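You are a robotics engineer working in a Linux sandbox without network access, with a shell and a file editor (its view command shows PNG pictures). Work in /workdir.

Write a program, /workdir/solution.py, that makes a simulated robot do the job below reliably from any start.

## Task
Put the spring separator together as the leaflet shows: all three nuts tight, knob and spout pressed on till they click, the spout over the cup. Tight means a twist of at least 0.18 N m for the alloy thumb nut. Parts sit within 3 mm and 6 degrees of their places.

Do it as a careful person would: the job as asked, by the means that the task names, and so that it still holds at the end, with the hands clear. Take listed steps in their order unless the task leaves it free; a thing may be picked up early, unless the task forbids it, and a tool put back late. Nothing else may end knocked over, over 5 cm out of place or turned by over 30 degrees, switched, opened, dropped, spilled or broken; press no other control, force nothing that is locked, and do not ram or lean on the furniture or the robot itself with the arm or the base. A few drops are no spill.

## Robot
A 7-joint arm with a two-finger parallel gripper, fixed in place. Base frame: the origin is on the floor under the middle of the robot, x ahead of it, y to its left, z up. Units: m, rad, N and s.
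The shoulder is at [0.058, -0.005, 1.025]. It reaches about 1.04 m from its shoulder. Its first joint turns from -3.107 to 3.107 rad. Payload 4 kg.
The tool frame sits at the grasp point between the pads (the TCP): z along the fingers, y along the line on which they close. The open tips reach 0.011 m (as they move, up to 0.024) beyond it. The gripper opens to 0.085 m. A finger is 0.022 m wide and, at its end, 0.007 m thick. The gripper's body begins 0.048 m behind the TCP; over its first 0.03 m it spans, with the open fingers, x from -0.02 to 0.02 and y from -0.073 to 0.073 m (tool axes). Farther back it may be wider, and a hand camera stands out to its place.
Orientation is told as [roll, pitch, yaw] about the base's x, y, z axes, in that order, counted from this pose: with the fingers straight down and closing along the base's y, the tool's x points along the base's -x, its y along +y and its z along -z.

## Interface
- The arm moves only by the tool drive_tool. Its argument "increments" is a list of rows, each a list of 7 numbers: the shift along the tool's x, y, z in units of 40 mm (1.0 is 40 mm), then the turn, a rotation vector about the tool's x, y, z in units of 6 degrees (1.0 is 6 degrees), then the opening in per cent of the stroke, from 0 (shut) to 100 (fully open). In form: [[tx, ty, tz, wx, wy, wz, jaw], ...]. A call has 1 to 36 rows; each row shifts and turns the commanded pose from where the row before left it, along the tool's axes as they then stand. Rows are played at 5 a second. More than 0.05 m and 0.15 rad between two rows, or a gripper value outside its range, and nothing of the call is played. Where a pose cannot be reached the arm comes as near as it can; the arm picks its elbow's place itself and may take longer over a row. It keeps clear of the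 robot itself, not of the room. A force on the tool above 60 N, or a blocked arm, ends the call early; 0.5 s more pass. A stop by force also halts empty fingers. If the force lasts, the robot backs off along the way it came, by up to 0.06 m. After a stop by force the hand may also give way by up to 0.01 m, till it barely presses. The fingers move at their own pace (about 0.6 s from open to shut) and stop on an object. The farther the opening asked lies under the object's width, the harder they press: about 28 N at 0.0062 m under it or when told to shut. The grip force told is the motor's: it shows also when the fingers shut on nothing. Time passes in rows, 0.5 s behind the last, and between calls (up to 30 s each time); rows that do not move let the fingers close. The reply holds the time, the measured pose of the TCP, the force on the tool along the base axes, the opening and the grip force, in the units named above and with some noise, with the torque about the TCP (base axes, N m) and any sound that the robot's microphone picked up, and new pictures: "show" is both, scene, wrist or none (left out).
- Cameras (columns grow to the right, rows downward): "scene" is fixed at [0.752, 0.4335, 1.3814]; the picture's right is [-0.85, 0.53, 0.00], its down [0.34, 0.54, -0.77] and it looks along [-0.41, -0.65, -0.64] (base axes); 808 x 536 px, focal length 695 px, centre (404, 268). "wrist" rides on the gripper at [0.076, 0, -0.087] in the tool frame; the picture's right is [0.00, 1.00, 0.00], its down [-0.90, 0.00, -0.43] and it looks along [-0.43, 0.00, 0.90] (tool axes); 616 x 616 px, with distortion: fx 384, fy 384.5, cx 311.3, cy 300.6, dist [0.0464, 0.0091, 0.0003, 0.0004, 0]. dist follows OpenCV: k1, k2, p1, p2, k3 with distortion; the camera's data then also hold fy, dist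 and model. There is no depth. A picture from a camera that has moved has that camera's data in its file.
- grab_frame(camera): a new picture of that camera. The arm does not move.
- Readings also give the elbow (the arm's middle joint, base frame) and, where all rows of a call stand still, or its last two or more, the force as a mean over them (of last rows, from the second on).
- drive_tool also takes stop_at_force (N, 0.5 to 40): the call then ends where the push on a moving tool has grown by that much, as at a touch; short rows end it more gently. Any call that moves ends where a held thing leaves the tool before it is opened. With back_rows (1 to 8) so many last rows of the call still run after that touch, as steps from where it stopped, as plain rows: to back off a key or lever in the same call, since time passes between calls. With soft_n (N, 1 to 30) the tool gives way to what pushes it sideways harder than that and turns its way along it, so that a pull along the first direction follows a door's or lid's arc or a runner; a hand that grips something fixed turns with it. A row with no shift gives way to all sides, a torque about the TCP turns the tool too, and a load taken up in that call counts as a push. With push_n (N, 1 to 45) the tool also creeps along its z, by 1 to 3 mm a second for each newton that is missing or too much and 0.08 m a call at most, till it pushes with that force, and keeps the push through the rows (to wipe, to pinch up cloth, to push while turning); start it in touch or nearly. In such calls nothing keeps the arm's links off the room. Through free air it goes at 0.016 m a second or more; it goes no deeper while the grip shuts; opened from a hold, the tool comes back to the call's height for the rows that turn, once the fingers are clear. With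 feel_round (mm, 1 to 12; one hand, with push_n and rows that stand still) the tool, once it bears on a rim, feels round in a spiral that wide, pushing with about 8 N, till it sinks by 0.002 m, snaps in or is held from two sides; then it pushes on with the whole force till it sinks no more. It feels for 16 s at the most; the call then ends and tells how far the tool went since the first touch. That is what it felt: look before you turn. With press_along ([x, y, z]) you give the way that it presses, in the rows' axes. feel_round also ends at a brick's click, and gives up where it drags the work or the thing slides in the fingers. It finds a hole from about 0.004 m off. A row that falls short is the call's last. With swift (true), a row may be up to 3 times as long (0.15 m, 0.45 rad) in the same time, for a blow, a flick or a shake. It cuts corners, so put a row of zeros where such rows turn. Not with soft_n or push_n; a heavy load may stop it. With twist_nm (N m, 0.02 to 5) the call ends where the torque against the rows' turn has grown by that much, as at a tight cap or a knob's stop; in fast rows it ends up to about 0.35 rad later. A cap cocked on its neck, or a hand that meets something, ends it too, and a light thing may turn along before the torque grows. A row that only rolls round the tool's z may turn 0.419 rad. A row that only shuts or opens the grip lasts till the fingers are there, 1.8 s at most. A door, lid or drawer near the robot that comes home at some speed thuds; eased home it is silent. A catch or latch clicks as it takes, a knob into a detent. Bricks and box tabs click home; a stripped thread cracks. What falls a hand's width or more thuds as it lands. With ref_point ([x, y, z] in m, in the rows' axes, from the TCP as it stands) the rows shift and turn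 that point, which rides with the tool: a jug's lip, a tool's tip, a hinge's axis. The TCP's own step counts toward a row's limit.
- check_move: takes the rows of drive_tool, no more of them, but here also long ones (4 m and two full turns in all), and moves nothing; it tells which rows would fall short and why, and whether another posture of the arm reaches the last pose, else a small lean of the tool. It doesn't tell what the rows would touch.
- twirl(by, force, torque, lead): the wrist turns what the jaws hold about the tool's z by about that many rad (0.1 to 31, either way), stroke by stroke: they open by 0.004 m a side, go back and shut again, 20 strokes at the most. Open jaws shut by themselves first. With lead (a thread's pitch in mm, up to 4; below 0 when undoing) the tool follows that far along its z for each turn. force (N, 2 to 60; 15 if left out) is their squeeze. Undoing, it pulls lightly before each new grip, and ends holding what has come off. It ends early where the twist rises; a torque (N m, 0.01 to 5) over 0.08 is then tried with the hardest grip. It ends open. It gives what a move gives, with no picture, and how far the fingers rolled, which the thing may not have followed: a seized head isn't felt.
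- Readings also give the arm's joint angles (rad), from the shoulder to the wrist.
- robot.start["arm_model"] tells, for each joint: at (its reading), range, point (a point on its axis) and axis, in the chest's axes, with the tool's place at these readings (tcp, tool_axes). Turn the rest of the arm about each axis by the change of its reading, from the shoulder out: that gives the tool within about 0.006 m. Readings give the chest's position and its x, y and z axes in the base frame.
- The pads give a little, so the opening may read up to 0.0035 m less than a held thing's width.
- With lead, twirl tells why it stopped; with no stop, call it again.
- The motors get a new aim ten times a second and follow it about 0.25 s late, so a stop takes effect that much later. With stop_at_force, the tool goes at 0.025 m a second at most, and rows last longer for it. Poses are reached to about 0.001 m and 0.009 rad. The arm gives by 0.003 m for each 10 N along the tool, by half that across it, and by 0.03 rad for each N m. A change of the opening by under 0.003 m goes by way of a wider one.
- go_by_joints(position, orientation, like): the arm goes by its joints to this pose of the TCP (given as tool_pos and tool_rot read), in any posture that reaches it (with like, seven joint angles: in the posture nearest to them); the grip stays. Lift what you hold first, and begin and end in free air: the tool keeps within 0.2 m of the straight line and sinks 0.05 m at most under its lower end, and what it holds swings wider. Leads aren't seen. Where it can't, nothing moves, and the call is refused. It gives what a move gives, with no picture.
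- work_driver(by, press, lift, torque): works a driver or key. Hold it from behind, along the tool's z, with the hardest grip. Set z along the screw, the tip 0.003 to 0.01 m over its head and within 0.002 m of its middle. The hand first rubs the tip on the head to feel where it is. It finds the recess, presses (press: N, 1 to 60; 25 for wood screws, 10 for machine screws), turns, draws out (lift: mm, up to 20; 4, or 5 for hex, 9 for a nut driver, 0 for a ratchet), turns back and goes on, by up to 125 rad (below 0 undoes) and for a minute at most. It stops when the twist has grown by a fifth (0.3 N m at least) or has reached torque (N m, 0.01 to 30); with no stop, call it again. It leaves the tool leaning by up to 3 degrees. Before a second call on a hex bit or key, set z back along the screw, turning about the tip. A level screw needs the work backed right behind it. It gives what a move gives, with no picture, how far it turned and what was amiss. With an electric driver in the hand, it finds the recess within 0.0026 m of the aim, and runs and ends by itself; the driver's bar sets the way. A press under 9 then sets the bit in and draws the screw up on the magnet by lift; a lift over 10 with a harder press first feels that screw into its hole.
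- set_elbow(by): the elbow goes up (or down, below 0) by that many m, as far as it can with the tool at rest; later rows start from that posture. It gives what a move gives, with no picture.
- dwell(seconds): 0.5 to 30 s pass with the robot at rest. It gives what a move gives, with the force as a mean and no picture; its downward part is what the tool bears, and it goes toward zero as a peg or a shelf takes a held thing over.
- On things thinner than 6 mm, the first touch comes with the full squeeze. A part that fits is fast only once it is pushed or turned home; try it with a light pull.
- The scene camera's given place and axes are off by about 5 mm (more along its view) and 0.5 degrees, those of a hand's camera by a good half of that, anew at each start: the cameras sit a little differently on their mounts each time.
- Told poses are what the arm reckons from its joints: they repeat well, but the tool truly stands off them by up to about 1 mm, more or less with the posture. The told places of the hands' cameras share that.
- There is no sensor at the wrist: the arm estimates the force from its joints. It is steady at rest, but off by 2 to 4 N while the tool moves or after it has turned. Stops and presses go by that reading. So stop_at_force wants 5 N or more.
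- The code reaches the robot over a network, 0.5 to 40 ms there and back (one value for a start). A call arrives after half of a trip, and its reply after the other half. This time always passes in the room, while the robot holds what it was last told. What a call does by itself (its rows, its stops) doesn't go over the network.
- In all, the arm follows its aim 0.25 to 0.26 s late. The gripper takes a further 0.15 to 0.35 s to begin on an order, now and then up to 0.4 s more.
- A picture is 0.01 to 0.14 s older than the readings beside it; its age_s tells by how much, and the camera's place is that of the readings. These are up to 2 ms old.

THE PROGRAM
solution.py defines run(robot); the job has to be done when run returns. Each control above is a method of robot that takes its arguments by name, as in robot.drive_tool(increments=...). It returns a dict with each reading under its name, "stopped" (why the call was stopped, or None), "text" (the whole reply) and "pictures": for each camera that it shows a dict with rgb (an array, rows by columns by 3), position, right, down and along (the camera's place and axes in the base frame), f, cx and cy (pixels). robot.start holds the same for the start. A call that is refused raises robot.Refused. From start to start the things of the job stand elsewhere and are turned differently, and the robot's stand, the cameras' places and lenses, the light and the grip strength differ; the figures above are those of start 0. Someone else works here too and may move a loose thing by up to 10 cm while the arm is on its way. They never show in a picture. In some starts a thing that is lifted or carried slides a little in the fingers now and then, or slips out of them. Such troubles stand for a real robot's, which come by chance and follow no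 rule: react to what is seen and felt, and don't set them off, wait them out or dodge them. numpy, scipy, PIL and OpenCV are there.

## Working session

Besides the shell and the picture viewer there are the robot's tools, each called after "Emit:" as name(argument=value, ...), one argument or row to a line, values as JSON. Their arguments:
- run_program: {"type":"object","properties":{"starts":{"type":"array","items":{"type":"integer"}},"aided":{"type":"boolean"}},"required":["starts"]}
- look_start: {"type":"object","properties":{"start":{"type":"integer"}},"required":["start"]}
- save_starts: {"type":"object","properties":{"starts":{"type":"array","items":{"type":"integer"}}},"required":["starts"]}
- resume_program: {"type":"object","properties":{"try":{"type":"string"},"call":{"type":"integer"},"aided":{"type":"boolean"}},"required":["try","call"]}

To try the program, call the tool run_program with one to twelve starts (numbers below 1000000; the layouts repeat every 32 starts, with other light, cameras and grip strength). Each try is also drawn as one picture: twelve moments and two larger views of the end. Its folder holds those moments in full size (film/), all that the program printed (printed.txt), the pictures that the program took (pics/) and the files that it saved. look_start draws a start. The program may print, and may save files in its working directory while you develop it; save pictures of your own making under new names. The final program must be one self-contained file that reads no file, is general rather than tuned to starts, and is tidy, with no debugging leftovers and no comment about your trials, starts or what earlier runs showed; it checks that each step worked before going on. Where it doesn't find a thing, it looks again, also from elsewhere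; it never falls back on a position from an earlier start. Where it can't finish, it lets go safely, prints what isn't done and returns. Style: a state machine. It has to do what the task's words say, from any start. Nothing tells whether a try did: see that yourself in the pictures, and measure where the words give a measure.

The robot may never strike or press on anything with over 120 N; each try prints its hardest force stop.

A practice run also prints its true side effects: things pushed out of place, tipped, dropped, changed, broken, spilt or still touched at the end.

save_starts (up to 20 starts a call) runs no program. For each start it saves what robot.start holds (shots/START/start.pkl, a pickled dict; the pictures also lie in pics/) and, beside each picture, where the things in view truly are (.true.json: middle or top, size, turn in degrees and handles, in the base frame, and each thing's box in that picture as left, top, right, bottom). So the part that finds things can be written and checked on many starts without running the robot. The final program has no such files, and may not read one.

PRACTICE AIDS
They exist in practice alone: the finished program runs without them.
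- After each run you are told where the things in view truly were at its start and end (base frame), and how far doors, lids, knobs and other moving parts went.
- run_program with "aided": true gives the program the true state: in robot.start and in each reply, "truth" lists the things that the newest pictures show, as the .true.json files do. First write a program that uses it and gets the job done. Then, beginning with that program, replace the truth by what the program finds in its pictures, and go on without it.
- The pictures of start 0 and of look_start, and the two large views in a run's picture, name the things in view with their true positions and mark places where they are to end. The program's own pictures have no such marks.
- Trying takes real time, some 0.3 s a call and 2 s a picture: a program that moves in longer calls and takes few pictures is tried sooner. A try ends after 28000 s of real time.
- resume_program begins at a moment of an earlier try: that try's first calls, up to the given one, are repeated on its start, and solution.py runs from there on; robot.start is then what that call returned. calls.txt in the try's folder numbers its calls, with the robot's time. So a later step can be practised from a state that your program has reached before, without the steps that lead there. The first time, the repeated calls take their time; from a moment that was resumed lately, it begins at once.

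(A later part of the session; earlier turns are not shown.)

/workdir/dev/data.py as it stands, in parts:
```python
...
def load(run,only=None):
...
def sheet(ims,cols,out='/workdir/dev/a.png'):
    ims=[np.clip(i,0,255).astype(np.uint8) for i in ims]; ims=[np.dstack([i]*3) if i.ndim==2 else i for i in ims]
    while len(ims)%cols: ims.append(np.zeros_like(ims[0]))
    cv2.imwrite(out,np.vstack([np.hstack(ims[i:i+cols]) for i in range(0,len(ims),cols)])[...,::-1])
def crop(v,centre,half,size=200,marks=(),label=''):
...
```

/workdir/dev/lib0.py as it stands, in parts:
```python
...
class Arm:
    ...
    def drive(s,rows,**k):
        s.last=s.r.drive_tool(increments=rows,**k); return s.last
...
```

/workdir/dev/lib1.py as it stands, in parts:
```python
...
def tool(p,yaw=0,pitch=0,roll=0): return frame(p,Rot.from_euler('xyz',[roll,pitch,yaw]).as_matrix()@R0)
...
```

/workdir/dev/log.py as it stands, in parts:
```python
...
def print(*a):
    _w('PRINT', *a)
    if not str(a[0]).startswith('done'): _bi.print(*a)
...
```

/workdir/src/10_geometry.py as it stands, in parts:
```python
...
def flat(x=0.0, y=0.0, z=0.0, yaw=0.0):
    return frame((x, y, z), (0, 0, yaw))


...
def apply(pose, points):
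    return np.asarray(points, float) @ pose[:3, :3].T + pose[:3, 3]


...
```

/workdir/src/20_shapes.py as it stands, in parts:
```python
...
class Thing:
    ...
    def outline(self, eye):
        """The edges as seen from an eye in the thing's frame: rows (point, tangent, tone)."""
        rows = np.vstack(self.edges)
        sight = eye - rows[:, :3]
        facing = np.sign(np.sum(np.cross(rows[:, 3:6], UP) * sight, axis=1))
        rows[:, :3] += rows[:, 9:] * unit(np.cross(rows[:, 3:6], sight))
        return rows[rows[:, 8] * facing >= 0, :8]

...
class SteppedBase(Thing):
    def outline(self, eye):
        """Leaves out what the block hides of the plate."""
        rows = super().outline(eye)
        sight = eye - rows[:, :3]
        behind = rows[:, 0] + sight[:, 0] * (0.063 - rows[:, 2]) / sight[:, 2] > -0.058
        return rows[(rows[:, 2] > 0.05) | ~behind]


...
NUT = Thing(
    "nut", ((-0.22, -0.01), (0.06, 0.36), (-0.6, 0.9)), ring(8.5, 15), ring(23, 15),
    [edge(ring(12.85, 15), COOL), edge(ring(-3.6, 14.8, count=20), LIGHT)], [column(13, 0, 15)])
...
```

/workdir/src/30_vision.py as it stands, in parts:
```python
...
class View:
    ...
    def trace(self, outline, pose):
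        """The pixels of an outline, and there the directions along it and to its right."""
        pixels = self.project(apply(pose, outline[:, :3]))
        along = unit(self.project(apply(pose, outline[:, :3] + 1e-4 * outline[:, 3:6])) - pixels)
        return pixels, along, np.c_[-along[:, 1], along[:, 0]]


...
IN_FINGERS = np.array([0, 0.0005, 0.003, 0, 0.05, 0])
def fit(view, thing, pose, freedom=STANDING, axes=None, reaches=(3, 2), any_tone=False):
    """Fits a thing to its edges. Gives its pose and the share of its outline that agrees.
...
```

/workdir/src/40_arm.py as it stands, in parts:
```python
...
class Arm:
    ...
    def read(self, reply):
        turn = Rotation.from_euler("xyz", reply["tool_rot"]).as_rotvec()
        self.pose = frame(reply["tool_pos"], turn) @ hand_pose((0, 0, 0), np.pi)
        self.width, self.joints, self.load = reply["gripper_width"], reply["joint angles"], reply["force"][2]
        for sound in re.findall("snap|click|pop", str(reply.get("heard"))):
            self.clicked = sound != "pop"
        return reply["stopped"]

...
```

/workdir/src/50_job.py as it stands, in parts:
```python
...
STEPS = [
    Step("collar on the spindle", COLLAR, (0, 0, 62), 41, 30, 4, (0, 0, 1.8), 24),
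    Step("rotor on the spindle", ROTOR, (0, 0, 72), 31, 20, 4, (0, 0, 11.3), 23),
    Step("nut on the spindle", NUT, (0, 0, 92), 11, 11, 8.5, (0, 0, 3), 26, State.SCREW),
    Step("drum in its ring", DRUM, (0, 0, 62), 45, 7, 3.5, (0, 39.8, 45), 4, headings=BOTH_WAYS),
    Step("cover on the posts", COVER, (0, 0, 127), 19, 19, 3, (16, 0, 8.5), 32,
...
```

Emit:
run_program(
  starts=[30,12,13,26,33,34,37,38,39,40,42,44],
  aided=true,
)

```text
start 30: the program ran to its end; ended at 1072 s after 366 calls; force stops 0; side effects: none; picture: runs/013_start30/film.png
truly, at the start (base frame, m): brass collar middle [0.546, 0.291, 0.735], turned 84.0 degrees; orange rotor middle [0.48, 0.371, 0.74], turned -158.0 degrees; clear drum middle [0.685, 0.292, 0.762], turned -13.0 degrees; white drum cover middle [0.605, -0.042, 0.742], turned -17.0 degrees; yellow inlet funnel middle [0.792, 0.047, 0.761], turned 110.0 degrees; red catch cup middle [0.821, 0.253, 0.761], turned -14.0 degrees; alloy thumb nut middle [0.541, -0.178, 0.737], turned -23.0 degrees; alloy thumb nut middle [0.474, 0.068, 0.737], turned 166.0 degrees; alloy thumb nut middle [0.481, 0.172, 0.737], turned 131.0 degrees; grey outlet spout middle [0.829, -0.058, 0.765], turned 20.0 degrees; black speed knob middle [0.662, -0.17, 0.739], turned 102.0 degrees
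truly, at the end (base frame, m): orange rotor middle [0.685, 0.14, 0.812], turned -89.0 degrees; clear drum middle [0.685, 0.139, 0.824], turned 2.0 degrees; white drum cover middle [0.684, 0.143, 0.877], turned -91.0 degrees; yellow inlet funnel middle [0.792, 0.047, 0.761], turned 110.0 degrees; red catch cup middle [0.821, 0.253, 0.761], turned -14.0 degrees; alloy thumb nut middle [0.706, 0.0, 0.737], turned 31.0 degrees; alloy thumb nut middle [0.685, 0.2, 0.868], turned 72.0 degrees; alloy thumb nut middle [0.685, 0.14, 0.83], turned 146.0 degrees; grey outlet spout middle [0.829, -0.058, 0.765], turned 20.0 degrees; black speed knob middle [0.662, -0.17, 0.739], turned 102.0 degrees; blue separator base middle [0.648, 0.14, 0.803], turned -90.0 degrees; funnel and spout holder middle [0.815, -0.019, 0.739], turned -70.0 degrees; spring separator leaflet middle [0.988, 0.086, 0.863], turned -90.0 degrees
insert: the nut does not go into its place
insert: the nut does not go into its place
insert: the nut does not go into its place
insert: the nut does not go into its place
Not done: nut on the right post, cup in its ring, knob on its peg, spout in the cover, funnel in the cover

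start 12: the program ran to its end; ended at 887 s after 375 calls; force stops 0; side effects: none; picture: runs/013_start12/film.png
truly, at the start (base frame, m): brass collar middle [0.561, 0.351, 0.735], turned -46.0 degrees; orange rotor middle [0.464, 0.444, 0.74], turned -110.0 degrees; clear drum middle [0.679, 0.442, 0.762], turned 52.0 degrees; white drum cover middle [0.466, 0.052, 0.742], turned -87.0 degrees; yellow inlet funnel middle [0.726, 0.194, 0.761], turned 88.0 degrees; red catch cup middle [0.685, 0.319, 0.761], turned 95.0 degrees; alloy thumb nut middle [0.408, 0.292, 0.737], turned 114.0 degrees; alloy thumb nut middle [0.379, 0.227, 0.737], turned 9.0 degrees; alloy thumb nut middle [0.682, 0.257, 0.737], turned -110.0 degrees; grey outlet spout middle [0.721, 0.083, 0.765], turned -2.0 degrees; black speed knob middle [0.593, -0.034, 0.739], turned 152.0 degrees
truly, at the end (base frame, m): orange rotor middle [0.583, 0.244, 0.812], turned -90.0 degrees; clear drum middle [0.679, 0.442, 0.762], turned 52.0 degrees; white drum cover middle [0.466, 0.052, 0.742], turned -87.0 degrees; yellow inlet funnel middle [0.726, 0.194, 0.761], turned 88.0 degrees; red catch cup middle [0.685, 0.319, 0.761], turned 95.0 degrees; alloy thumb nut middle [0.582, 0.244, 0.83], turned 99.0 degrees; alloy thumb nut middle [0.584, 0.085, 0.737], turned 1.0 degrees; alloy thumb nut middle [0.682, 0.257, 0.737], turned -110.0 degrees; grey outlet spout middle [0.721, 0.083, 0.765], turned -2.0 degrees; black speed knob middle [0.593, -0.034, 0.739], turned 152.0 degrees; blue separator base middle [0.545, 0.244, 0.803], turned -90.0 degrees; funnel and spout holder middle [0.723, 0.124, 0.739], turned -92.0 degrees; spring separator leaflet middle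 [0.884, 0.169, 0.863], turned -86.0 degrees
grasp: the rotor is not between the fingers
inspect: the nut is not on its seat
insert: the nut does not go into its place
insert: the nut does not go into its place
insert: the nut does not go into its place
insert: the nut does not go into its place
Not done: nut on the spindle, drum in its ring, cover on the posts, nut on the left post, nut on the right post, cup in its ring, knob on its peg, spout in the cover, funnel in the cover

start 13: the program ran to its end; ended at 1083 s after 391 calls; force stops 0; side effects: none; picture: runs/013_start13/film.png
truly, at the start (base frame, m): brass collar middle [0.46, 0.005, 0.735], turned -153.0 degrees; orange rotor middle [0.386, 0.308, 0.74], turned -111.0 degrees; clear drum middle [0.7, 0.42, 0.762], turned -132.0 degrees; white drum cover middle [0.5, -0.135, 0.742], turned -49.0 degrees; yellow inlet funnel middle [0.715, 0.192, 0.761], turned 84.0 degrees; red catch cup middle [0.408, 0.445, 0.761], turned -91.0 degrees; alloy thumb nut middle [0.565, 0.397, 0.737], turned -40.0 degrees; alloy thumb nut middle [0.533, 0.109, 0.737], turned -31.0 degrees; alloy thumb nut middle [0.601, 0.086, 0.737], turned -121.0 degrees; grey outlet spout middle [0.704, 0.081, 0.765], turned -6.0 degrees; black speed knob middle [0.461, 0.121, 0.739], turned -34.0 degrees; red barrel tray middle [0.665, -0.455, 0.735], turned -90.0 degrees
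truly, at the end (base frame, m): orange rotor middle [0.585, 0.241, 0.812], turned -90.0 degrees; clear drum middle [0.586, 0.24, 0.824], turned -164.0 degrees; white drum cover middle [0.584, 0.241, 0.874], turned -90.0 degrees; yellow inlet funnel middle [0.715, 0.192, 0.761], turned 84.0 degrees; red catch cup middle [0.408, 0.445, 0.761], turned -91.0 degrees; alloy thumb nut middle [0.566, 0.06, 0.737], turned -78.0 degrees; alloy thumb nut middle [0.585, 0.3, 0.869], turned 132.0 degrees; grey outlet spout middle [0.704, 0.081, 0.765], turned -6.0 degrees; black speed knob middle [0.461, 0.121, 0.739], turned -34.0 degrees; blue separator base middle [0.548, 0.24, 0.803], turned -90.0 degrees; funnel and spout holder middle [0.708, 0.122, 0.739], turned -96.0 degrees; spring separator leaflet middle [0.885, 0.218, 0.863], turned -93.0 degrees
insert: the nut does not go into its place
insert: the nut does not go into its place
insert: the nut does not go into its place
insert: the nut does not go into its place
Not done: nut on the right post, cup in its ring, knob on its peg, spout in the cover, funnel in the cover

start 26: the program ran to its end; ended at 1565 s after 457 calls; force stops 0; side effects: none; picture: runs/013_start26/film.png
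truly, at the start (base frame, m): brass collar middle [0.302, -0.15, 0.735], turned -118.0 degrees; orange rotor middle [0.568, -0.001, 0.74], turned 150.0 degrees; clear drum middle [0.66, -0.074, 0.762], turned -32.0 degrees; white drum cover middle [0.319, -0.272, 0.742], turned 61.0 degrees; yellow inlet funnel middle [0.585, -0.326, 0.761], turned 51.0 degrees; red catch cup middle [0.761, -0.139, 0.761], turned -2.0 degrees; alloy thumb nut middle [0.254, -0.41, 0.737], turned -50.0 degrees; alloy thumb nut middle [0.443, 0.031, 0.737], turned -109.0 degrees; alloy thumb nut middle [0.458, -0.275, 0.737], turned -75.0 degrees; grey outlet spout middle [0.515, -0.412, 0.765], turned -39.0 degrees; black speed knob middle [0.342, -0.485, 0.739], turned 92.0 degrees; blue separator base middle [0.521, -0.182, 0.803], turned -135.0 degrees; funnel and spout holder middle [0.541, -0.381, 0.739], turned -129.0 degrees; spring separator leaflet middle [0.758, -0.406, 0.863], turned -136.0 degrees
truly, at the end (base frame, m): orange rotor middle [0.548, -0.209, 0.812], turned -135.0 degrees; clear drum middle [0.549, -0.21, 0.825], turned -18.0 degrees; white drum cover middle [0.549, -0.207, 0.875], turned -135.0 degrees; yellow inlet funnel middle [0.585, -0.326, 0.761], turned 51.0 degrees; red catch cup middle [0.761, -0.139, 0.761], turned -2.0 degrees; alloy thumb nut middle [0.591, -0.166, 0.869], turned 107.0 degrees; alloy thumb nut middle [0.548, -0.209, 0.83], turned -120.0 degrees; alloy thumb nut middle [0.499, -0.244, 0.886], turned 143.0 degrees; grey outlet spout middle [0.515, -0.412, 0.765], turned -39.0 degrees; black speed knob middle [0.342, -0.485, 0.739], turned 92.0 degrees; blue separator base middle [0.522, -0.182, 0.803], turned -135.0 degrees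; funnel and spout holder middle [0.541, -0.381, 0.739], turned -129.0 degrees; spring separator leaflet middle [0.758, -0.406, 0.863], turned -136.0 degrees
grasp: the nut is not in the fingers
grasp: the drum is not between the fingers
insert: the nut does not go into its place
insert: the nut does not go into its place
insert: the nut does not go into its place
inspect: the arm did not reach its goal
withdraw: the arm did not reach its goal
Not done: nut on the right post, cup in its ring, knob on its peg, spout in the cover, funnel in the cover

start 33: the program ran to its end; ended at 1091 s after 394 calls; force stops 0; side effects: none; picture: runs/013_start33/film.png
truly, at the start (base frame, m): brass collar middle [0.411, 0.381, 0.735], turned -31.0 degrees; orange rotor middle [0.37, 0.197, 0.74], turned 43.0 degrees; clear drum middle [0.445, 0.468, 0.762], turned 177.0 degrees; white drum cover middle [0.498, -0.066, 0.742], turned -97.0 degrees; yellow inlet funnel middle [0.685, 0.11, 0.761], turned 90.0 degrees; red catch cup middle [0.659, 0.422, 0.761], turned 132.0 degrees; alloy thumb nut middle [0.535, 0.392, 0.737], turned 6.0 degrees; alloy thumb nut middle [0.695, 0.211, 0.737], turned -55.0 degrees; alloy thumb nut middle [0.758, -0.043, 0.737], turned -79.0 degrees; grey outlet spout middle [0.685, -0.001, 0.765], turned 0.0 degrees; black speed knob middle [0.378, 0.09, 0.739], turned 109.0 degrees; blue separator base middle [0.547, 0.24, 0.803], turned -90.0 degrees; funnel and spout holder middle [0.685, 0.04, 0.739], turned -90.0 degrees
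truly, at the end (base frame, m): orange rotor middle [0.585, 0.241, 0.812], turned 90.0 degrees; clear drum middle [0.586, 0.24, 0.825], turned 161.0 degrees; white drum cover middle [0.585, 0.242, 0.875], turned -90.0 degrees; yellow inlet funnel middle [0.685, 0.11, 0.761], turned 90.0 degrees; red catch cup middle [0.659, 0.422, 0.761], turned 132.0 degrees; alloy thumb nut middle [0.585, 0.301, 0.869], turned 122.0 degrees; alloy thumb nut middle [0.585, 0.08, 0.737], turned -60.0 degrees; grey outlet spout middle [0.685, -0.001, 0.765], turned 0.0 degrees; black speed knob middle [0.378, 0.09, 0.739], turned 109.0 degrees; funnel and spout holder middle [0.685, 0.04, 0.739], turned -90.0 degrees; blue separator base middle [0.547, 0.24, 0.803], turned -90.0 degrees; spring separator leaflet middle [0.836, 0.276, 0.863], turned -92.0 degrees
insert: the nut does not go into its place
insert: the nut does not go into its place
insert: the nut does not go into its place
insert: the nut does not go into its place
Not done: nut on the right post, cup in its ring, knob on its peg, spout in the cover, funnel in the cover

start 34: the program ran to its end; ended at 1498 s after 402 calls; force stops 0; side effects: none; picture: runs/013_start34/film.png
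truly, at the start (base frame, m): brass collar middle [0.662, 0.385, 0.735], turned 74.0 degrees; orange rotor middle [0.459, 0.343, 0.74], turned 168.0 degrees; clear drum middle [0.558, 0.384, 0.762], turned -1.0 degrees; white drum cover middle [0.648, -0.15, 0.742], turned 166.0 degrees; yellow inlet funnel middle [0.789, 0.047, 0.761], turned 93.0 degrees; red catch cup middle [0.776, 0.324, 0.761], turned -174.0 degrees; alloy thumb nut middle [0.49, 0.056, 0.737], turned -140.0 degrees; alloy thumb nut middle [0.614, 0.053, 0.737], turned -96.0 degrees; alloy thumb nut middle [0.636, 0.304, 0.737], turned 14.0 degrees; grey outlet spout middle [0.795, -0.064, 0.765], turned 3.0 degrees; black speed knob middle [0.463, -0.005, 0.739], turned -16.0 degrees
truly, at the end (base frame, m): orange rotor middle [0.685, 0.19, 0.812], turned -180.0 degrees; clear drum middle [0.686, 0.19, 0.825], turned 0.0 degrees; white drum cover middle [0.684, 0.193, 0.876], turned -90.0 degrees; yellow inlet funnel middle [0.789, 0.047, 0.761], turned 93.0 degrees; red catch cup middle [0.776, 0.324, 0.761], turned -174.0 degrees; alloy thumb nut middle [0.693, 0.133, 0.888], turned -81.0 degrees; alloy thumb nut middle [0.685, 0.251, 0.869], turned -45.0 degrees; alloy thumb nut middle [0.685, 0.191, 0.83], turned -30.0 degrees; grey outlet spout middle [0.795, -0.064, 0.765], turned 3.0 degrees; black speed knob middle [0.463, -0.005, 0.739], turned -16.0 degrees; blue separator base middle [0.648, 0.19, 0.803], turned -90.0 degrees; spring separator leaflet middle [0.943, 0.137, 0.863], turned -92.0 degrees; funnel and spout holder middle [0.792, -0.023, 0.739], turned -87.0 degrees
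grasp: the cover is not in the fingers
insert: the nut does not go into its place
inspect: the nut is not on its seat
locate: the nut is not to be seen
locate: the nut is not to be seen
locate: the nut is not to be seen
locate: the nut is not to be seen
locate: the nut is not to be seen
Not done: nut on the right post, cup in its ring, knob on its peg, spout in the cover, funnel in the cover

start 37: the program ran to its end; ended at 1056 s after 371 calls; force stops 0; side effects: none; picture: runs/013_start37/film.png
truly, at the start (base frame, m): brass collar middle [0.346, 0.298, 0.735], turned -97.0 degrees; orange rotor middle [0.447, 0.471, 0.74], turned 42.0 degrees; clear drum middle [0.601, 0.482, 0.762], turned 105.0 degrees; white drum cover middle [0.547, -0.103, 0.742], turned 135.0 degrees; yellow inlet funnel middle [0.686, 0.147, 0.761], turned 89.0 degrees; red catch cup middle [0.672, 0.298, 0.761], turned 140.0 degrees; alloy thumb nut middle [0.346, 0.121, 0.737], turned -76.0 degrees; alloy thumb nut middle [0.493, 0.367, 0.737], turned 162.0 degrees; alloy thumb nut middle [0.335, -0.093, 0.737], turned 21.0 degrees; grey outlet spout middle [0.685, 0.036, 0.765], turned -1.0 degrees; black speed knob middle [0.367, 0.204, 0.739], turned -93.0 degrees; blue separator base middle [0.497, 0.24, 0.803], turned -90.0 degrees; funnel and spout holder middle [0.686, 0.077, 0.739], turned -91.0 degrees
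truly, at the end (base frame, m): orange rotor middle [0.535, 0.24, 0.812], turned 90.0 degrees; clear drum middle [0.536, 0.241, 0.825], turned 90.0 degrees; white drum cover middle [0.535, 0.243, 0.877], turned -89.0 degrees; yellow inlet funnel middle [0.686, 0.147, 0.761], turned 89.0 degrees; red catch cup middle [0.672, 0.298, 0.761], turned 140.0 degrees; alloy thumb nut middle [0.535, 0.3, 0.868], turned -100.0 degrees; alloy thumb nut middle [0.535, 0.08, 0.737], turned 60.0 degrees; grey outlet spout middle [0.685, 0.036, 0.765], turned -1.0 degrees; black speed knob middle [0.367, 0.204, 0.739], turned -93.0 degrees; blue separator base middle [0.497, 0.24, 0.803], turned -90.0 degrees; funnel and spout holder middle [0.686, 0.077, 0.739], turned -91.0 degrees; spring separator leaflet middle [0.846, 0.257, 0.863], turned -90.0 degrees
insert: the nut does not go into its place
insert: the nut does not go into its place
insert: the nut does not go into its place
insert: the nut does not go into its place
Not done: nut on the right post, cup in its ring, knob on its peg, spout in the cover, funnel in the cover

start 38: the program ran to its end; ended at 1081 s after 391 calls; force stops 0; side effects: none; picture: runs/013_start38/film.png
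truly, at the start (base frame, m): brass collar middle [0.581, 0.248, 0.735], turned -80.0 degrees; orange rotor middle [0.482, 0.216, 0.74], turned -61.0 degrees; clear drum middle [0.485, 0.364, 0.762], turned -157.0 degrees; white drum cover middle [0.529, -0.189, 0.742], turned -174.0 degrees; yellow inlet funnel middle [0.786, 0.033, 0.761], turned 90.0 degrees; red catch cup middle [0.595, 0.394, 0.761], turned 94.0 degrees; alloy thumb nut middle [0.708, 0.283, 0.737], turned 77.0 degrees; alloy thumb nut middle [0.716, -0.178, 0.737], turned 117.0 degrees; alloy thumb nut middle [0.521, 0.033, 0.737], turned 17.0 degrees; grey outlet spout middle [0.786, -0.078, 0.765], turned 0.0 degrees; black speed knob middle [0.589, -0.011, 0.739], turned -90.0 degrees; blue separator base middle [0.647, 0.14, 0.803], turned -90.0 degrees; funnel and spout holder middle [0.786, -0.037, 0.739], turned -90.0 degrees
truly, at the end (base frame, m): orange rotor middle [0.685, 0.14, 0.812], turned 0.0 degrees; clear drum middle [0.686, 0.139, 0.825], turned -156.0 degrees; white drum cover middle [0.685, 0.142, 0.875], turned -90.0 degrees; yellow inlet funnel middle [0.786, 0.033, 0.761], turned 90.0 degrees; red catch cup middle [0.595, 0.394, 0.761], turned 94.0 degrees; alloy thumb nut middle [0.685, 0.14, 0.83], turned 76.0 degrees; alloy thumb nut middle [0.685, -0.02, 0.737], turned 134.0 degrees; alloy thumb nut middle [0.685, 0.2, 0.869], turned 170.0 degrees; grey outlet spout middle [0.786, -0.078, 0.765], turned 0.0 degrees; black speed knob middle [0.589, -0.011, 0.739], turned -90.0 degrees; funnel and spout holder middle [0.786, -0.037, 0.739], turned -90.0 degrees; blue separator base middle [0.647, 0.14, 0.803], turned -90.0 degrees; spring separator leaflet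 middle [0.986, 0.138, 0.863], turned -73.0 degrees
insert: the nut does not go into its place
insert: the nut does not go into its place
insert: the nut does not go into its place
insert: the nut does not go into its place
Not done: nut on the right post, cup in its ring, knob on its peg, spout in the cover, funnel in the cover

start 39: the program ran to its end; ended at 1010 s after 361 calls; force stops 0; side effects: none; picture: runs/013_start39/film.png
truly, at the start (base frame, m): brass collar middle [0.558, 0.092, 0.735], turned -39.0 degrees; orange rotor middle [0.475, 0.437, 0.74], turned -80.0 degrees; clear drum middle [0.602, 0.418, 0.762], turned -120.0 degrees; white drum cover middle [0.54, -0.081, 0.742], turned -138.0 degrees; yellow inlet funnel middle [0.75, 0.108, 0.761], turned 91.0 degrees; red catch cup middle [0.818, 0.469, 0.761], turned -99.0 degrees; alloy thumb nut middle [0.673, 0.082, 0.737], turned -126.0 degrees; alloy thumb nut middle [0.499, 0.153, 0.737], turned 4.0 degrees; alloy thumb nut middle [0.477, 0.04, 0.737], turned 150.0 degrees; grey outlet spout middle [0.751, -0.003, 0.765], turned 1.0 degrees; black speed knob middle [0.46, 0.28, 0.739], turned 170.0 degrees; blue separator base middle [0.647, 0.24, 0.803], turned -90.0 degrees; funnel and spout holder middle [0.75, 0.038, 0.739], turned -89.0 degrees
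truly, at the end (base frame, m): clear drum middle [0.686, 0.241, 0.824], turned -119.0 degrees; white drum cover middle [0.685, 0.242, 0.874], turned -90.0 degrees; yellow inlet funnel middle [0.75, 0.108, 0.761], turned 91.0 degrees; red catch cup middle [0.818, 0.469, 0.761], turned -99.0 degrees; alloy thumb nut middle [0.685, 0.301, 0.869], turned -107.0 degrees; alloy thumb nut middle [0.625, 0.08, 0.737], turned 150.0 degrees; grey outlet spout middle [0.751, -0.003, 0.765], turned 1.0 degrees; black speed knob middle [0.46, 0.28, 0.739], turned 170.0 degrees; blue separator base middle [0.648, 0.241, 0.803], turned -90.0 degrees; funnel and spout holder middle [0.75, 0.038, 0.739], turned -89.0 degrees; spring separator leaflet middle [0.987, 0.144, 0.863], turned -103.0 degrees
insert: the nut does not go into its place
insert: the nut does not go into its place
insert: the nut does not go into its place
insert: the nut does not go into its place
Not done: nut on the right post, cup in its ring, knob on its peg, spout in the cover, funnel in the cover

start 40: the program ran to its end; ended at 995 s after 368 calls; force stops 0; side effects: none; picture: runs/013_start40/film.png
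truly, at the start (base frame, m): brass collar middle [0.415, 0.195, 0.735], turned -162.0 degrees; orange rotor middle [0.414, 0.274, 0.74], turned -15.0 degrees; clear drum middle [0.624, 0.356, 0.762], turned -75.0 degrees; white drum cover middle [0.569, -0.052, 0.742], turned -68.0 degrees; yellow inlet funnel middle [0.746, 0.039, 0.761], turned 102.0 degrees; red catch cup middle [0.77, 0.127, 0.761], turned 18.0 degrees; alloy thumb nut middle [0.646, 0.269, 0.737], turned 118.0 degrees; alloy thumb nut middle [0.435, 0.107, 0.737], turned -138.0 degrees; alloy thumb nut middle [0.441, -0.115, 0.737], turned -66.0 degrees; grey outlet spout middle [0.769, -0.069, 0.765], turned 12.0 degrees; black speed knob middle [0.435, 0.006, 0.739], turned -5.0 degrees
truly, at the end (base frame, m): orange rotor middle [0.635, 0.141, 0.812], turned 0.0 degrees; clear drum middle [0.635, 0.141, 0.824], turned -58.0 degrees; white drum cover middle [0.635, 0.142, 0.874], turned -90.0 degrees; yellow inlet funnel middle [0.746, 0.039, 0.761], turned 102.0 degrees; red catch cup middle [0.77, 0.127, 0.761], turned 18.0 degrees; alloy thumb nut middle [0.635, 0.2, 0.869], turned 110.0 degrees; alloy thumb nut middle [0.655, -0.02, 0.737], turned -44.0 degrees; grey outlet spout middle [0.769, -0.069, 0.765], turned 12.0 degrees; black speed knob middle [0.435, 0.006, 0.739], turned -5.0 degrees; funnel and spout holder middle [0.76, -0.029, 0.739], turned -78.0 degrees; blue separator base middle [0.597, 0.14, 0.803], turned -90.0 degrees; spring separator leaflet middle [0.939, 0.163, 0.863], turned -95.0 degrees
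insert: the nut does not go into its place
insert: the nut does not go into its place
insert: the nut does not go into its place
insert: the nut does not go into its place
Not done: nut on the right post, cup in its ring, knob on its peg, spout in the cover, funnel in the cover

start 42: the program ran to its end; ended at 1098 s after 398 calls; force stops 0; side effects: none; picture: runs/013_start42/film.png
truly, at the start (base frame, m): brass collar middle [0.472, 0.24, 0.735], turned 13.0 degrees; orange rotor middle [0.438, 0.387, 0.74], turned -10.0 degrees; clear drum middle [0.604, 0.43, 0.762], turned 164.0 degrees; white drum cover middle [0.609, -0.032, 0.742], turned -82.0 degrees; yellow inlet funnel middle [0.744, 0.08, 0.761], turned 89.0 degrees; red catch cup middle [0.76, 0.275, 0.761], turned -90.0 degrees; alloy thumb nut middle [0.487, -0.026, 0.737], turned 5.0 degrees; alloy thumb nut middle [0.744, 0.151, 0.737], turned 105.0 degrees; alloy thumb nut middle [0.467, 0.168, 0.737], turned 151.0 degrees; grey outlet spout middle [0.742, -0.031, 0.765], turned -1.0 degrees; black speed knob middle [0.535, 0.107, 0.739], turned -59.0 degrees; blue separator base middle [0.597, 0.24, 0.803], turned -90.0 degrees
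truly, at the end (base frame, m): orange rotor middle [0.635, 0.241, 0.812], turned 0.0 degrees; clear drum middle [0.634, 0.24, 0.824], turned 163.0 degrees; white drum cover middle [0.635, 0.242, 0.874], turned -90.0 degrees; yellow inlet funnel middle [0.744, 0.08, 0.761], turned 89.0 degrees; red catch cup middle [0.76, 0.275, 0.761], turned -90.0 degrees; alloy thumb nut middle [0.636, 0.08, 0.737], turned 30.0 degrees; alloy thumb nut middle [0.635, 0.301, 0.869], turned -66.0 degrees; grey outlet spout middle [0.742, -0.031, 0.765], turned -1.0 degrees; black speed knob middle [0.535, 0.107, 0.739], turned -59.0 degrees; blue separator base middle [0.597, 0.241, 0.803], turned -90.0 degrees; funnel and spout holder middle [0.743, 0.01, 0.739], turned -91.0 degrees; spring separator leaflet middle [0.943, 0.219, 0.863], turned -81.0 degrees
grasp: the rotor is not between the fingers
insert: the nut does not go into its place
insert: the nut does not go into its place
insert: the nut does not go into its place
insert: the nut does not go into its place
Not done: nut on the right post, cup in its ring, knob on its peg, spout in the cover, funnel in the cover

start 44: the program ran to its end; ended at 740 s after 301 calls; force stops 0; side effects: none; picture: runs/013_start44/film.png
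truly, at the start (base frame, m): brass collar middle [0.561, 0.351, 0.735], turned -46.0 degrees; orange rotor middle [0.464, 0.444, 0.74], turned -110.0 degrees; clear drum middle [0.679, 0.442, 0.762], turned 52.0 degrees; white drum cover middle [0.466, 0.052, 0.742], turned -87.0 degrees; yellow inlet funnel middle [0.726, 0.194, 0.761], turned 88.0 degrees; red catch cup middle [0.685, 0.319, 0.761], turned 95.0 degrees; alloy thumb nut middle [0.408, 0.292, 0.737], turned 114.0 degrees; alloy thumb nut middle [0.379, 0.227, 0.737], turned 9.0 degrees; alloy thumb nut middle [0.682, 0.257, 0.737], turned -110.0 degrees; grey outlet spout middle [0.721, 0.083, 0.765], turned -2.0 degrees; black speed knob middle [0.593, -0.034, 0.739], turned 152.0 degrees; blue separator base middle [0.547, 0.24, 0.803], turned -90.0 degrees
truly, at the end (base frame, m): orange rotor middle [0.594, 0.229, 0.812], turned -82.0 degrees; clear drum middle [0.679, 0.442, 0.762], turned 52.0 degrees; white drum cover middle [0.466, 0.052, 0.742], turned -87.0 degrees; yellow inlet funnel middle [0.726, 0.194, 0.761], turned 88.0 degrees; red catch cup middle [0.685, 0.319, 0.761], turned 95.0 degrees; alloy thumb nut middle [0.594, 0.229, 0.83], turned 101.0 degrees; alloy thumb nut middle [0.592, 0.068, 0.737], turned 4.0 degrees; alloy thumb nut middle [0.682, 0.257, 0.737], turned -110.0 degrees; grey outlet spout middle [0.721, 0.083, 0.765], turned -2.0 degrees; black speed knob middle [0.593, -0.034, 0.739], turned 152.0 degrees; blue separator base middle [0.556, 0.229, 0.803], turned -91.0 degrees; funnel and spout holder middle [0.723, 0.124, 0.739], turned -92.0 degrees; spring separator leaflet middle [0.884, 0.169, 0.863], turned -86.0 degrees
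inspect: the nut is not on its seat
survey: the base is not where it was
insert: the nut does not go into its place
insert: the nut does not go into its place
insert: the nut does not go into its place
Not done: nut on the spindle, drum in its ring, cover on the posts, nut on the left post, nut on the right post, cup in its ring, knob on its peg, spout in the cover, funnel in the cover
```

```bash
cd /workdir; for s in 30 13 12 44; do echo "--- $s"; grep -E "twirl|OVER SEAT" runs/013_start$s/trace.txt | grep -B1 -A1 twirl | sed -E "s/by=20 forc=15 torq=0.26 lead=1.0 //; s/'mean force': \[[^]]*\], //; s/the twist at the wrist //"| cut -c1-260; done
```

```text
--- 30
   OVER SEAT 5.3 False False
84 twirl t 198.6 [0.6849, 0.1396, 0.8534] [-0.005, 0.002, 0.347] F [0.4, 2.2, 1.0] w 0.0387 0 q [0.4, 0.5, -0.5, -2.8] <[-0.3  0.4 20.4] tilt 0>  {'fingers rolled': 15.882, 'strokes': 6}
85 twirl t 270.5 [0.6855, 0.14, 0.8526] [-0.003, 0.005, 0.342] F [0.5, 2.7, 0.5] w 0.0396 0 q [0.4, 0.6, -0.5, -2.8] <[ 0.4  0.2 21.6] tilt 0>  {'fingers rolled': 15.708, 'strokes': 6}
86 twirl t 335.1 [0.6847, 0.1403, 0.8518] [0.0, -0.009, -1.45] F [0.6, 2.2, 0.2] w 0.0385 0 q [0.1, -0.3, 0.3, 1.3] <[-0.1  0.3 21.8] tilt 0> rose to the torque asked for {'fingers rolled': 7.54, 'strokes': 7}
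   OVER SEAT 2.6 False True
--
   OVER SEAT 5.8 False False
164 twirl t 493.6 [0.6852, 0.1994, 0.8939] [0.01, 0.002, 0.431] F [-1.4, 1.8, 1.8] w 0.0387 0 q [0.5, 0.5, -0.4, -2.8] <[-0.1  0.4 19.9] tilt 0>  {'fingers rolled': 15.533, 'strokes': 6}
165 twirl t 565.5 [0.685, 0.2, 0.8918] [-0.005, -0.005, 0.415] F [-0.3, 1.1, 0.0] w 0.0387 0 q [0.5, 0.5, -0.4, -2.8] <[ 0.1  0.1 20.8] tilt 0>  {'fingers rolled': 15.708, 'strokes': 6}
166 twirl t 637.9 [0.6851, 0.1999, 0.8897] [-0.002, -0.003, 0.402] F [0.0, 1.5, 2.0] w 0.0392 0 q [0.5, 0.5, -0.4, -2.8] <[ 0.1  0.2 20.7] tilt 0>  {'fingers rolled': 15.708, 'strokes': 6}
167 twirl t 678.4 [0.6853, 0.1995, 0.8892] [0.002, 0.014, 1.995] F [-0.3, 1.0, 0.2] w 0.0385 0 q [0.4, 0.2, -0.2, -1.4] <[-0.9  0.  21.2] tilt 0> rose to the torque asked for {'fingers rolled': 5.603, 'strokes': 4}
   OVER SEAT -0.7 False True
--- 13
   OVER SEAT 6.0 False False
93 twirl t 202.2 [0.5847, 0.2401, 0.8531] [0.007, -0.01, 0.347] F [2.6, 1.0, 3.3] w 0.0384 0 q [0.7, 0.6, -0.5, -2.9] <[-0.  -0.3 20.1] tilt 0>  {'fingers rolled': 15.882, 'strokes': 6}
94 twirl t 274.9 [0.584, 0.2407, 0.8516] [-0.008, -0.01, 0.341] F [3.7, 1.4, 2.4] w 0.0387 0 q [0.8, 0.7, -0.5, -2.9] <[-0.5 -0.8 20.6] tilt 0>  {'fingers rolled': 15.708, 'strokes': 6}
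95 twirl t 315.8 [0.5846, 0.2414, 0.851] [-0.017, -0.005, 1.32] F [0.8, 0.7, 0.4] w 0.0391 0 q [0.7, 0.5, -0.4, -2.0] <[ 1.4 -0.4 21. ] tilt 0> rose to the torque asked for {'fingers rolled': 5.62, 'strokes': 4}
   OVER SEAT 2.0 False True
--
   OVER SEAT 5.6 False False
180 twirl t 516.1 [0.5847, 0.3001, 0.8931] [0.005, 0.005, 0.533] F [2.0, 0.5, 2.8] w 0.0384 0 q [0.8, 0.6, -0.5, -2.8] <[-0.3 -0.3 19.1] tilt 0>  {'fingers rolled': 15.708, 'strokes': 6}
181 twirl t 589.0 [0.5855, 0.3003, 0.8909] [0.005, 0.003, 0.52] F [2.5, 2.5, 3.5] w 0.0384 0 q [0.8, 0.6, -0.5, -2.9] <[ 0.5 -0.1 19.9] tilt 0>  {'fingers rolled': 15.708, 'strokes': 6}
182 twirl t 648.6 [0.5849, 0.3, 0.8892] [0.012, -0.004, 0.513] F [3.0, 2.9, 3.1] w 0.0384 0 q [0.8, 0.6, -0.5, -2.9] <[-0.  -0.3 20.2] tilt 0>  {'fingers rolled': 12.566, 'strokes': 5}
183 twirl t 679.4 [0.585, 0.3007, 0.8896] [0.005, -0.009, 1.934] F [0.2, 1.4, 0.2] w 0.0391 0 q [0.6, 0.3, -0.2, -1.6] <[ 0.8  0.1 20.6] tilt 0> rose to the torque asked for {'fingers rolled': 2.618, 'strokes': 3}
   OVER SEAT -1.1 False True
--- 12
   OVER SEAT 5.4 False False
115 twirl t 241.5 [0.585, 0.2403, 0.852] [0.005, -0.005, 0.34] F [-0.4, -1.7, 0.2] w 0.0384 0 q [0.7, 0.6, -0.5, -2.9] <[ 0.2 -0.4 19. ] tilt 0>  {'fingers rolled': 15.882, 'strokes': 6}
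116 twirl t 313.8 [0.5853, 0.2403, 0.8491] [-0.007, 0.004, 0.328] F [-1.4, -2.5, 1.6] w 0.0384 0 q [0.8, 0.7, -0.6, -2.9] <[ 0.3 -0.1 18.1] tilt 0>  {'fingers rolled': 15.708, 'strokes': 6}
117 twirl t 398.8 [0.5857, 0.2418, 0.8487] [-0.003, 0.002, 2.482] F [0.0, -0.8, -0.3] w 0.0585 0 q [0.9, 0.9, -0.8, -0.6] <[-4.3  0.6 18.7] tilt 0> rose to the torque asked for {'fingers rolled': 10.681, 'strokes': 8}
   OVER SEAT -0.4 False True
--- 44
   OVER SEAT 7.0 False False
91 twirl t 200.9 [0.5852, 0.2417, 0.851] [0.009, 0.016, 0.342] F [-0.7, -0.3, -1.1] w 0.0378 0 q [0.7, 0.6, -0.5, -2.9] <[ 0.5 -1.7 18. ] tilt 0>  {'fingers rolled': 15.882, 'strokes': 6}
92 twirl t 273.6 [0.5853, 0.2411, 0.8474] [0.007, 0.012, 0.328] F [1.0, -2.1, -1.9] w 0.0378 0 q [0.8, 0.7, -0.6, -2.9] <[ 0.4 -1.1 16.4] tilt 0>  {'fingers rolled': 15.708, 'strokes': 6}
93 twirl t 337.0 [0.5781, 0.249, 0.843] [-0.012, 0.019, -1.298] F [-0.3, 0.9, -0.3] w 0.0 13 q [0.7, 0.5, -0.4, 1.7] <[-23.8  10.1  12.4] tilt 0> the grip shut on nothing {'fingers rolled': 7.33, 'strokes': 5}
   OVER SEAT -4.0 False False
```

```bash
cd /workdir && ls runs/013_start30/film; python - <<'E'
import cv2,glob,numpy as np
a=cv2.imread('runs/013_start30/film.png'); print(a.shape)
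h=a.shape[0]; cv2.imwrite('dev/a.png',a[int(h*0.55):])
E
```

```text
00_0s.png
01_15s.png
02_55s.png
03_73s.png
04_93s.png
05_123s.png
06_270s.png
07_394s.png
08_565s.png
09_724s.png
10_911s.png
11_1072s.png
(1000, 1280, 3)
```

View /workdir/dev/a.png

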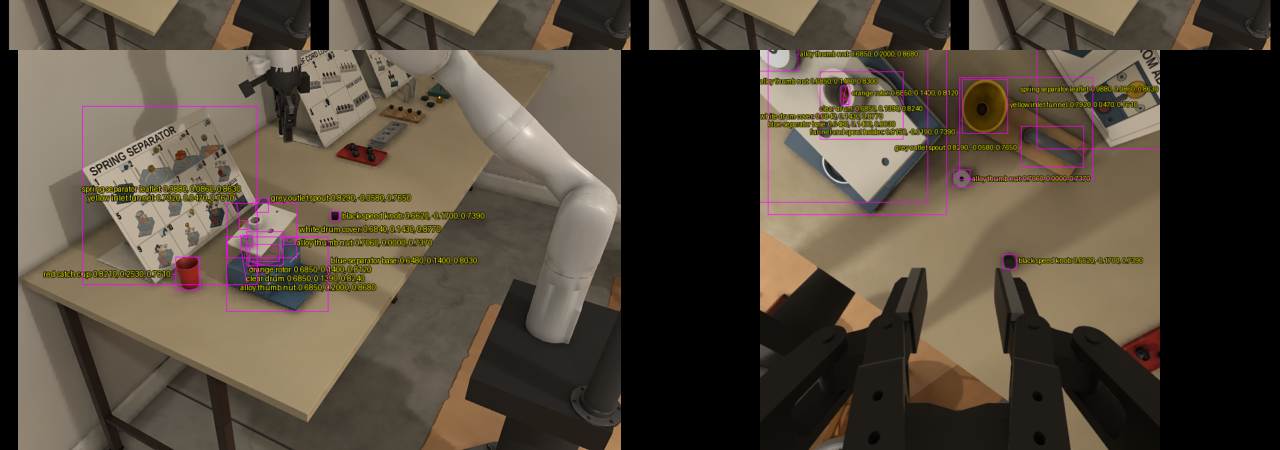

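```bash
cd /workdir && cat > dev/slips.py <<'E'
import sys,re,glob,numpy as np
for f in sorted(glob.glob(f'/workdir/runs/{sys.argv[1]}_start*/trace.txt'),key=lambda p:int(p.split('start')[1].split('/')[0])):
    st='';last=None;out=[];t0=0
    for l in open(f):
        if l.startswith('=='):
            st=l.split()[1:3]
            if st[0] in('grasp','release','recover','screw'): last=None
        if 'SLID' in l: out.append(f'{st} {l.strip()}')
        m=re.search(r'^(\d+) drive.* t (\S+) \[\S+ \S+ (\S+)\].* w (\S+) .*<\[([^\]]*)\] tilt (\d+)>',l)
        if m and st[0] in('grasp','carry','insert','set_down'):
            p=np.array(m[5].split(),float); t=int(m[6])
            if last is None: t0=float(m[2])
            elif (np.abs(p-last[0]).max()>2 or abs(t-last[1])>1) and not ('right' in lab and len(sys.argv)>2): out.append(f"{st[0]}-{st[1]} call {m[1]} dt {float(m[2])-t0:.0f} z {m[3]} w {m[4]} d {(p-last[0]).round(1)} tilt {last[1]}>{t}{' feel' if 'feel=' in l else ''}{' touch' if 'TOUCH' in l else ''}")
            last=(p,t)
        if l.startswith('=='): lab=l
    print(f.split('/')[3],*out[:8],sep='\n   ')
E
python dev/slips.py 013 x; for s in 26 34; do grep -B4 -m1 "is not in the fingers" runs/013_start$s/trace.txt | cut -c1-250; done; grep -h "FIT carry base" runs/012_start*/trace.txt | tr -d '[]' | awk '{print $5, sqrt($7*$7+$8*$8), $13}' | sort -k2 -n | tail -8;  grep -h "FIT carry base" runs/012_start*/trace.txt | awk '{print $5}' | sort -n | head -8 | tr '\n' ' '
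```

```text
013_start12
   ['carry', 'nut'] SLID [-0.05  0.1  -1.83] [-0.    0.59 -0.  ]
   ['insert', 'nut'] SLID [ 0.32  0.15 -4.19] [0.   1.51 0.  ]
   ['insert', 'nut'] SLID [ 0.12  0.08 -4.33] [ 0.   -0.47 -0.  ]
   set_down-nut call 259 dt 16 z 0.7541 w 0.0372 d [-0.1 -0.1  2. ] tilt 1>0
   insert-nut call 283 dt 13 z 0.8609 w 0.0248 d [-0.2 -0.7 -2.5] tilt 0>1 touch
   insert-nut call 285 dt 30 z 0.8607 w 0.0248 d [ 0.2  0.3 -3.2] tilt 1>0 feel
   set_down-nut call 312 dt 11 z 0.7548 w 0.0372 d [-1.5  0.   5. ] tilt 1>0
   ['carry', 'nut'] SLID [-0.1   0.18 -2.47] [-0.   -0.77 -0.  ]
013_start13
   carry-drum call 115 dt 2 z 1.0054 w 0.004 d [ 0.1  0.3 -0.7] tilt 1>8
   carry-drum call 116 dt 4 z 1.0042 w 0.004 d [0.  0.  0.1] tilt 8>1
013_start26
   carry-rotor call 61 dt 7 z 0.8837 w 0.0228 d [-0.3  0.   3.3] tilt 0>1
   ['carry', 'rotor'] SLID [-0.05  0.06  3.12] [ 0.    0.71 -0.  ]
   insert-cover call 198 dt 16 z 0.8934 w 0.032 d [ 0.  -0.  -1.4] tilt 0>3 touch
   insert-cover call 200 dt 34 z 0.8882 w 0.032 d [ 0.8  0.1 -0.3] tilt 3>0 feel
   ['carry', 'nut'] SLID [ 0.06  0.04 -3.42] [-0. -0.  0.]
   ['insert', 'nut'] SLID [-0.28 -0.03 -3.17] [-0.  -3.5  0. ]
   ['carry', 'nut'] SLID [0.58 0.25 4.81] [0.   2.08 0.  ]
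   ['insert', 'nut'] SLID [-0.44 -0.17 -2.4 ] [-0.   -2.23 -0.  ]
013_start30
   insert-nut call 83 dt 9 z 0.8545 w 0.026 d [-0.3 -0.2 -0.6] tilt 2>0 touch
   carry-drum call 101 dt 2 z 0.999 w 0.0044 d [ 0.   0.5 -0.2] tilt 0>3
   carry-drum call 102 dt 4 z 0.9988 w 0.0044 d [ 0.   0.  -0.3] tilt 3>0
   ['insert', 'nut'] SLID [-0.33  0.22 -2.35] [-0.   -0.57  0.  ]
   ['insert', 'nut'] SLID [ 0.1   0.37 -1.7 ] [-0.    0.41  0.  ]
   ['insert', 'nut'] SLID [ 0.13  0.24 -1.87] [ 0.   0.9 -0. ]
   ['insert', 'nut'] SLID [-0.08  0.26 -2.05] [-0.    0.07  0.  ]
013_start33
   ['carry', 'nut'] SLID [ 0.15 -0.15 -1.81] [-0.    1.09  0.  ]
   insert-cover call 152 dt 13 z 0.8939 w 0.0321 d [ 0.8  0.9 -0.3] tilt 0>2 touch
   insert-cover call 154 dt 31 z 0.8884 w 0.0321 d [-0.5 -0.3 -0.7] tilt 2>0 feel
013_start34
   carry-collar call 32 dt 2 z 0.957 w 0.024 d [-0.7  0.9  0.4] tilt 0>4
   carry-collar call 33 dt 4 z 0.9557 w 0.024 d [ 0.3 -0.7 -0.4] tilt 4>0
   insert-nut call 214 dt 13 z 0.8959 w 0.0253 d [-0.1  0.4  0.3] tilt 2>0 touch
013_start37
   insert-nut call 92 dt 11 z 0.8559 w 0.0254 d [ 0.6  0.1 -0.2] tilt 2>0 touch
   carry-drum call 111 dt 2 z 1.0004 w 0.0043 d [-0.2  0.9 -0.4] tilt 0>7
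   carry-drum call 112 dt 4 z 0.9989 w 0.0043 d [ 0.  -0.4  0.2] tilt 7>0
   ['insert', 'nut'] SLID [-0.59  0.07 -2.09] [ 0.  -3.3 -0. ]
   ['insert', 'nut'] SLID [ 0.14  0.04 -1.84] [-0.    1.34  0.  ]
013_start38
   carry-nut call 84 dt 2 z 0.9567 w 0.0252 d [-0.8  0.  -0.1] tilt 2>4
   carry-nut call 85 dt 3 z 0.9563 w 0.0252 d [ 0.9 -0.3 -0.4] tilt 4>1
013_start39
   carry-drum call 110 dt 2 z 0.9994 w 0.0039 d [-0.2 -0.4  0.4] tilt 0>2
   carry-drum call 111 dt 4 z 0.9983 w 0.0039 d [ 0.  -0.4 -0.3] tilt 2>0
   ['insert', 'nut'] SLID [-0.13 -0.2  -2.03] [-0.   -1.03  0.  ]
013_start40
   insert-nut call 160 dt 10 z 0.8947 w 0.026 d [-0.1  0.   0. ] tilt 2>0 touch
013_start42
   carry-nut call 100 dt 2 z 0.9585 w 0.0252 d [-0.1  0.2 -0.8] tilt 0>2
   carry-nut call 101 dt 5 z 0.9573 w 0.0248 d [ 0.5 -0.3 -2.2] tilt 2>0
   ['carry', 'nut'] SLID [ 0.08 -0.1  -3.11] [ 0.    0.07 -0.  ]
   carry-drum call 127 dt 2 z 1.0005 w 0.0041 d [ 0.2 -1.   0.2] tilt 0>4
   carry-drum call 128 dt 4 z 0.9989 w 0.0041 d [-0.6  0.2 -0.1] tilt 4>1
   insert-nut call 185 dt 11 z 0.8953 w 0.0252 d [-0.5 -0.5  0.5] tilt 2>0 touch
   ['carry', 'nut'] SLID [ 0.06 -0.01 -3.77] [-0.   -0.62  0.  ]
013_start44
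   carry-collar call 33 dt 2 z 0.9592 w 0.0222 d [ 0.8 -0.3 -0.1] tilt 0>2
   insert-collar call 40 dt 12 z 0.8203 w 0.0218 d [-0.3 -0.2 -0.1] tilt 2>0
   ['carry', 'nut'] SLID [ 0.09  0.37 -2.1 ] [ 0.    0.57 -0.  ]
   ['carry', 'nut'] SLID [ 0.21  0.26 -2.62] [-0.    1.36 -0.  ]
   ['insert', 'nut'] SLID [ 0.12  0.02 -2.02] [ 0.    1.34 -0.  ]
   set_down-nut call 178 dt 2 z 0.9528 w 0.0254 d [ 0.3  0.  -0.7] tilt 0>3
   set_down-nut call 189 dt 13 z 0.7571 w 0.0371 d [0.2 0.  0.9] tilt 2>0
   set_down-nut call 243 dt 11 z 0.7552 w 0.0371 d [-0.4 -0.3  2.4] tilt 0>0
84 LOOK 18 real 225 [0.443, 0.031, 0.737] yaw -109.0 tilt 0 z [0.73, 0.745] in tool [-1.   0.4 19.8]
   FIT grasp nut q 0.93 d(tool) [-0.52  0.03 -0.  ] deg [0. 0. 0.]
85 drive incr=2 t 134.3 [0.4439, 0.0314, 0.7568] [0.004, 0.005, -3.139] F [-0.6, -1.9, 1.4] w 0.0252 35 q [-0.4, -0.8, 1.0, -1.0]   
86 drive incr=5 t 136.1 [0.443, 0.0313, 0.7862] [0.004, 0.005, -3.141] F [-0.8, -0.4, -1.7] w 0.0 29 q [-0.5, -0.8, 0.9, -0.9] <[-1.2  0.1 49.2] tilt 0> stopped in row 5: the held thing left the tool 
PRINT grasp: the nut is not in the fingers
135 LOOK 26 real 522 [0.648, -0.15, 0.742] yaw 166.0 tilt 0 z [0.73, 0.754] in tool [-16.3  -0.5  19.7]
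   FIT grasp cover q 0.91 d(tool) [-0.49 -0.13  0.  ] deg [ 0.   -0.    0.08]
136 drive incr=2 t 401.1 [0.6437, -0.1657, 0.762] [0.0, -0.002, 1.337] F [-2.0, 0.5, 1.1] w 0.032 24 q [-0.1, 0.4, -0.4, -1.3]   
137 drive incr=5 t 403.1 [0.6443, -0.1653, 0.7921] [0.0, -0.002, 1.337] F [-2.2, 1.5, 0.8] w 0.0 19 q [-0.1, 0.4, -0.4, -1.3] <[-13.7  -0.5  50.1] tilt 0> stopped in row 5: the held thing left the tool 
PRINT grasp: the cover is not in the fingers
0.70 0.813204 0.15
0.92 0.833607 -0.14
1.00 0.876641 -0.17
0.96 0.975807 0.22
0.74 0.980816 0.31
0.95 1.2596 0.06
0.95 1.41993 0.06
0.07 9.41319 -6.26
0.07 0.33 0.40 0.40 0.40 0.43 0.43 0.47 
```

```bash
cd /workdir && cat > dev/t12.py <<'E'
exec(open('/workdir/dev/data.py').read())
ims=[]
np.set_printoptions(precision=1)
for r in sorted(glob.glob('/workdir/runs/013_*')):
    for v in load(r,lambda i,l:l['tag']=='carry' and STEPS[l['step']].thing is NUT):
        l=v.log; tool=v.tool; ax=tool@flat(z=0.019); P=tool@l['held']
        p,q=fit(v,NUT,P,IN_FINGERS,ax,(9,5,2),any_tone=True); dz=(inv(tool)@p)[2,3]*1000-l['held'][2,3]*1000
        t=min((t for t in v.truth if 'nut' in t['name']),key=lambda t:norm(t['centre']-tool[:3,3]))
        if abs(dz)>1.5:
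            print(r[-7:],v.i,'dz %.1f q %.2f'%(dz,q),'true-held',(apply(inv(tool),t['centre'])-apply(l['held'],(0,0,.0075)))*1000,'tilt',t['tilt'],'w',l['width'])
            ims.append(crop(v,apply(P,(0,0,.01)),0.025,200,[(v.trace(v.outline(NUT,P),P)[0],(255,0,0))],r[-7:]))
sheet(ims[:16],8)
E
python dev/t12.py
```

```text
start12 36 dz -2.0 q 1.00 true-held [-1.  -0.5 -0. ] tilt 1 w 0.0252
start12 60 dz -2.5 q 0.95 true-held [ 0.3 -0.1 -2.9] tilt 0 w 0.0248
start26 52 dz -3.4 q 0.98 true-held [-0.6 -0.1 -3.2] tilt 1 w 0.0248
start26 60 dz 5.1 q 1.00 true-held [ 0.  -0.7  5.6] tilt 3 w 0.0252
start26 76 dz -3.7 q 0.95 true-held [ 0.7 -0.3 -3.2] tilt 0 w 0.0248
start33 19 dz -1.8 q 0.98 true-held [-0.1 -0.  -1.1] tilt 0 w 0.0251
start42 22 dz -3.0 q 0.98 true-held [ 0.1  0.  -2.5] tilt 0 w 0.0248
start42 62 dz -3.6 q 0.98 true-held [ 0.3  0.4 -3.6] tilt 0 w 0.0248
start44 19 dz -2.1 q 0.98 true-held [-1.9 -0.1 -1.5] tilt 0 w 0.0254
start44 41 dz -2.6 q 0.95 true-held [-2.2  0.4 -0.3] tilt 0 w 0.0254
start44 57 dz -1.5 q 1.00 true-held [-0.8  0.1 -0.6] tilt 0 w 0.0261
```

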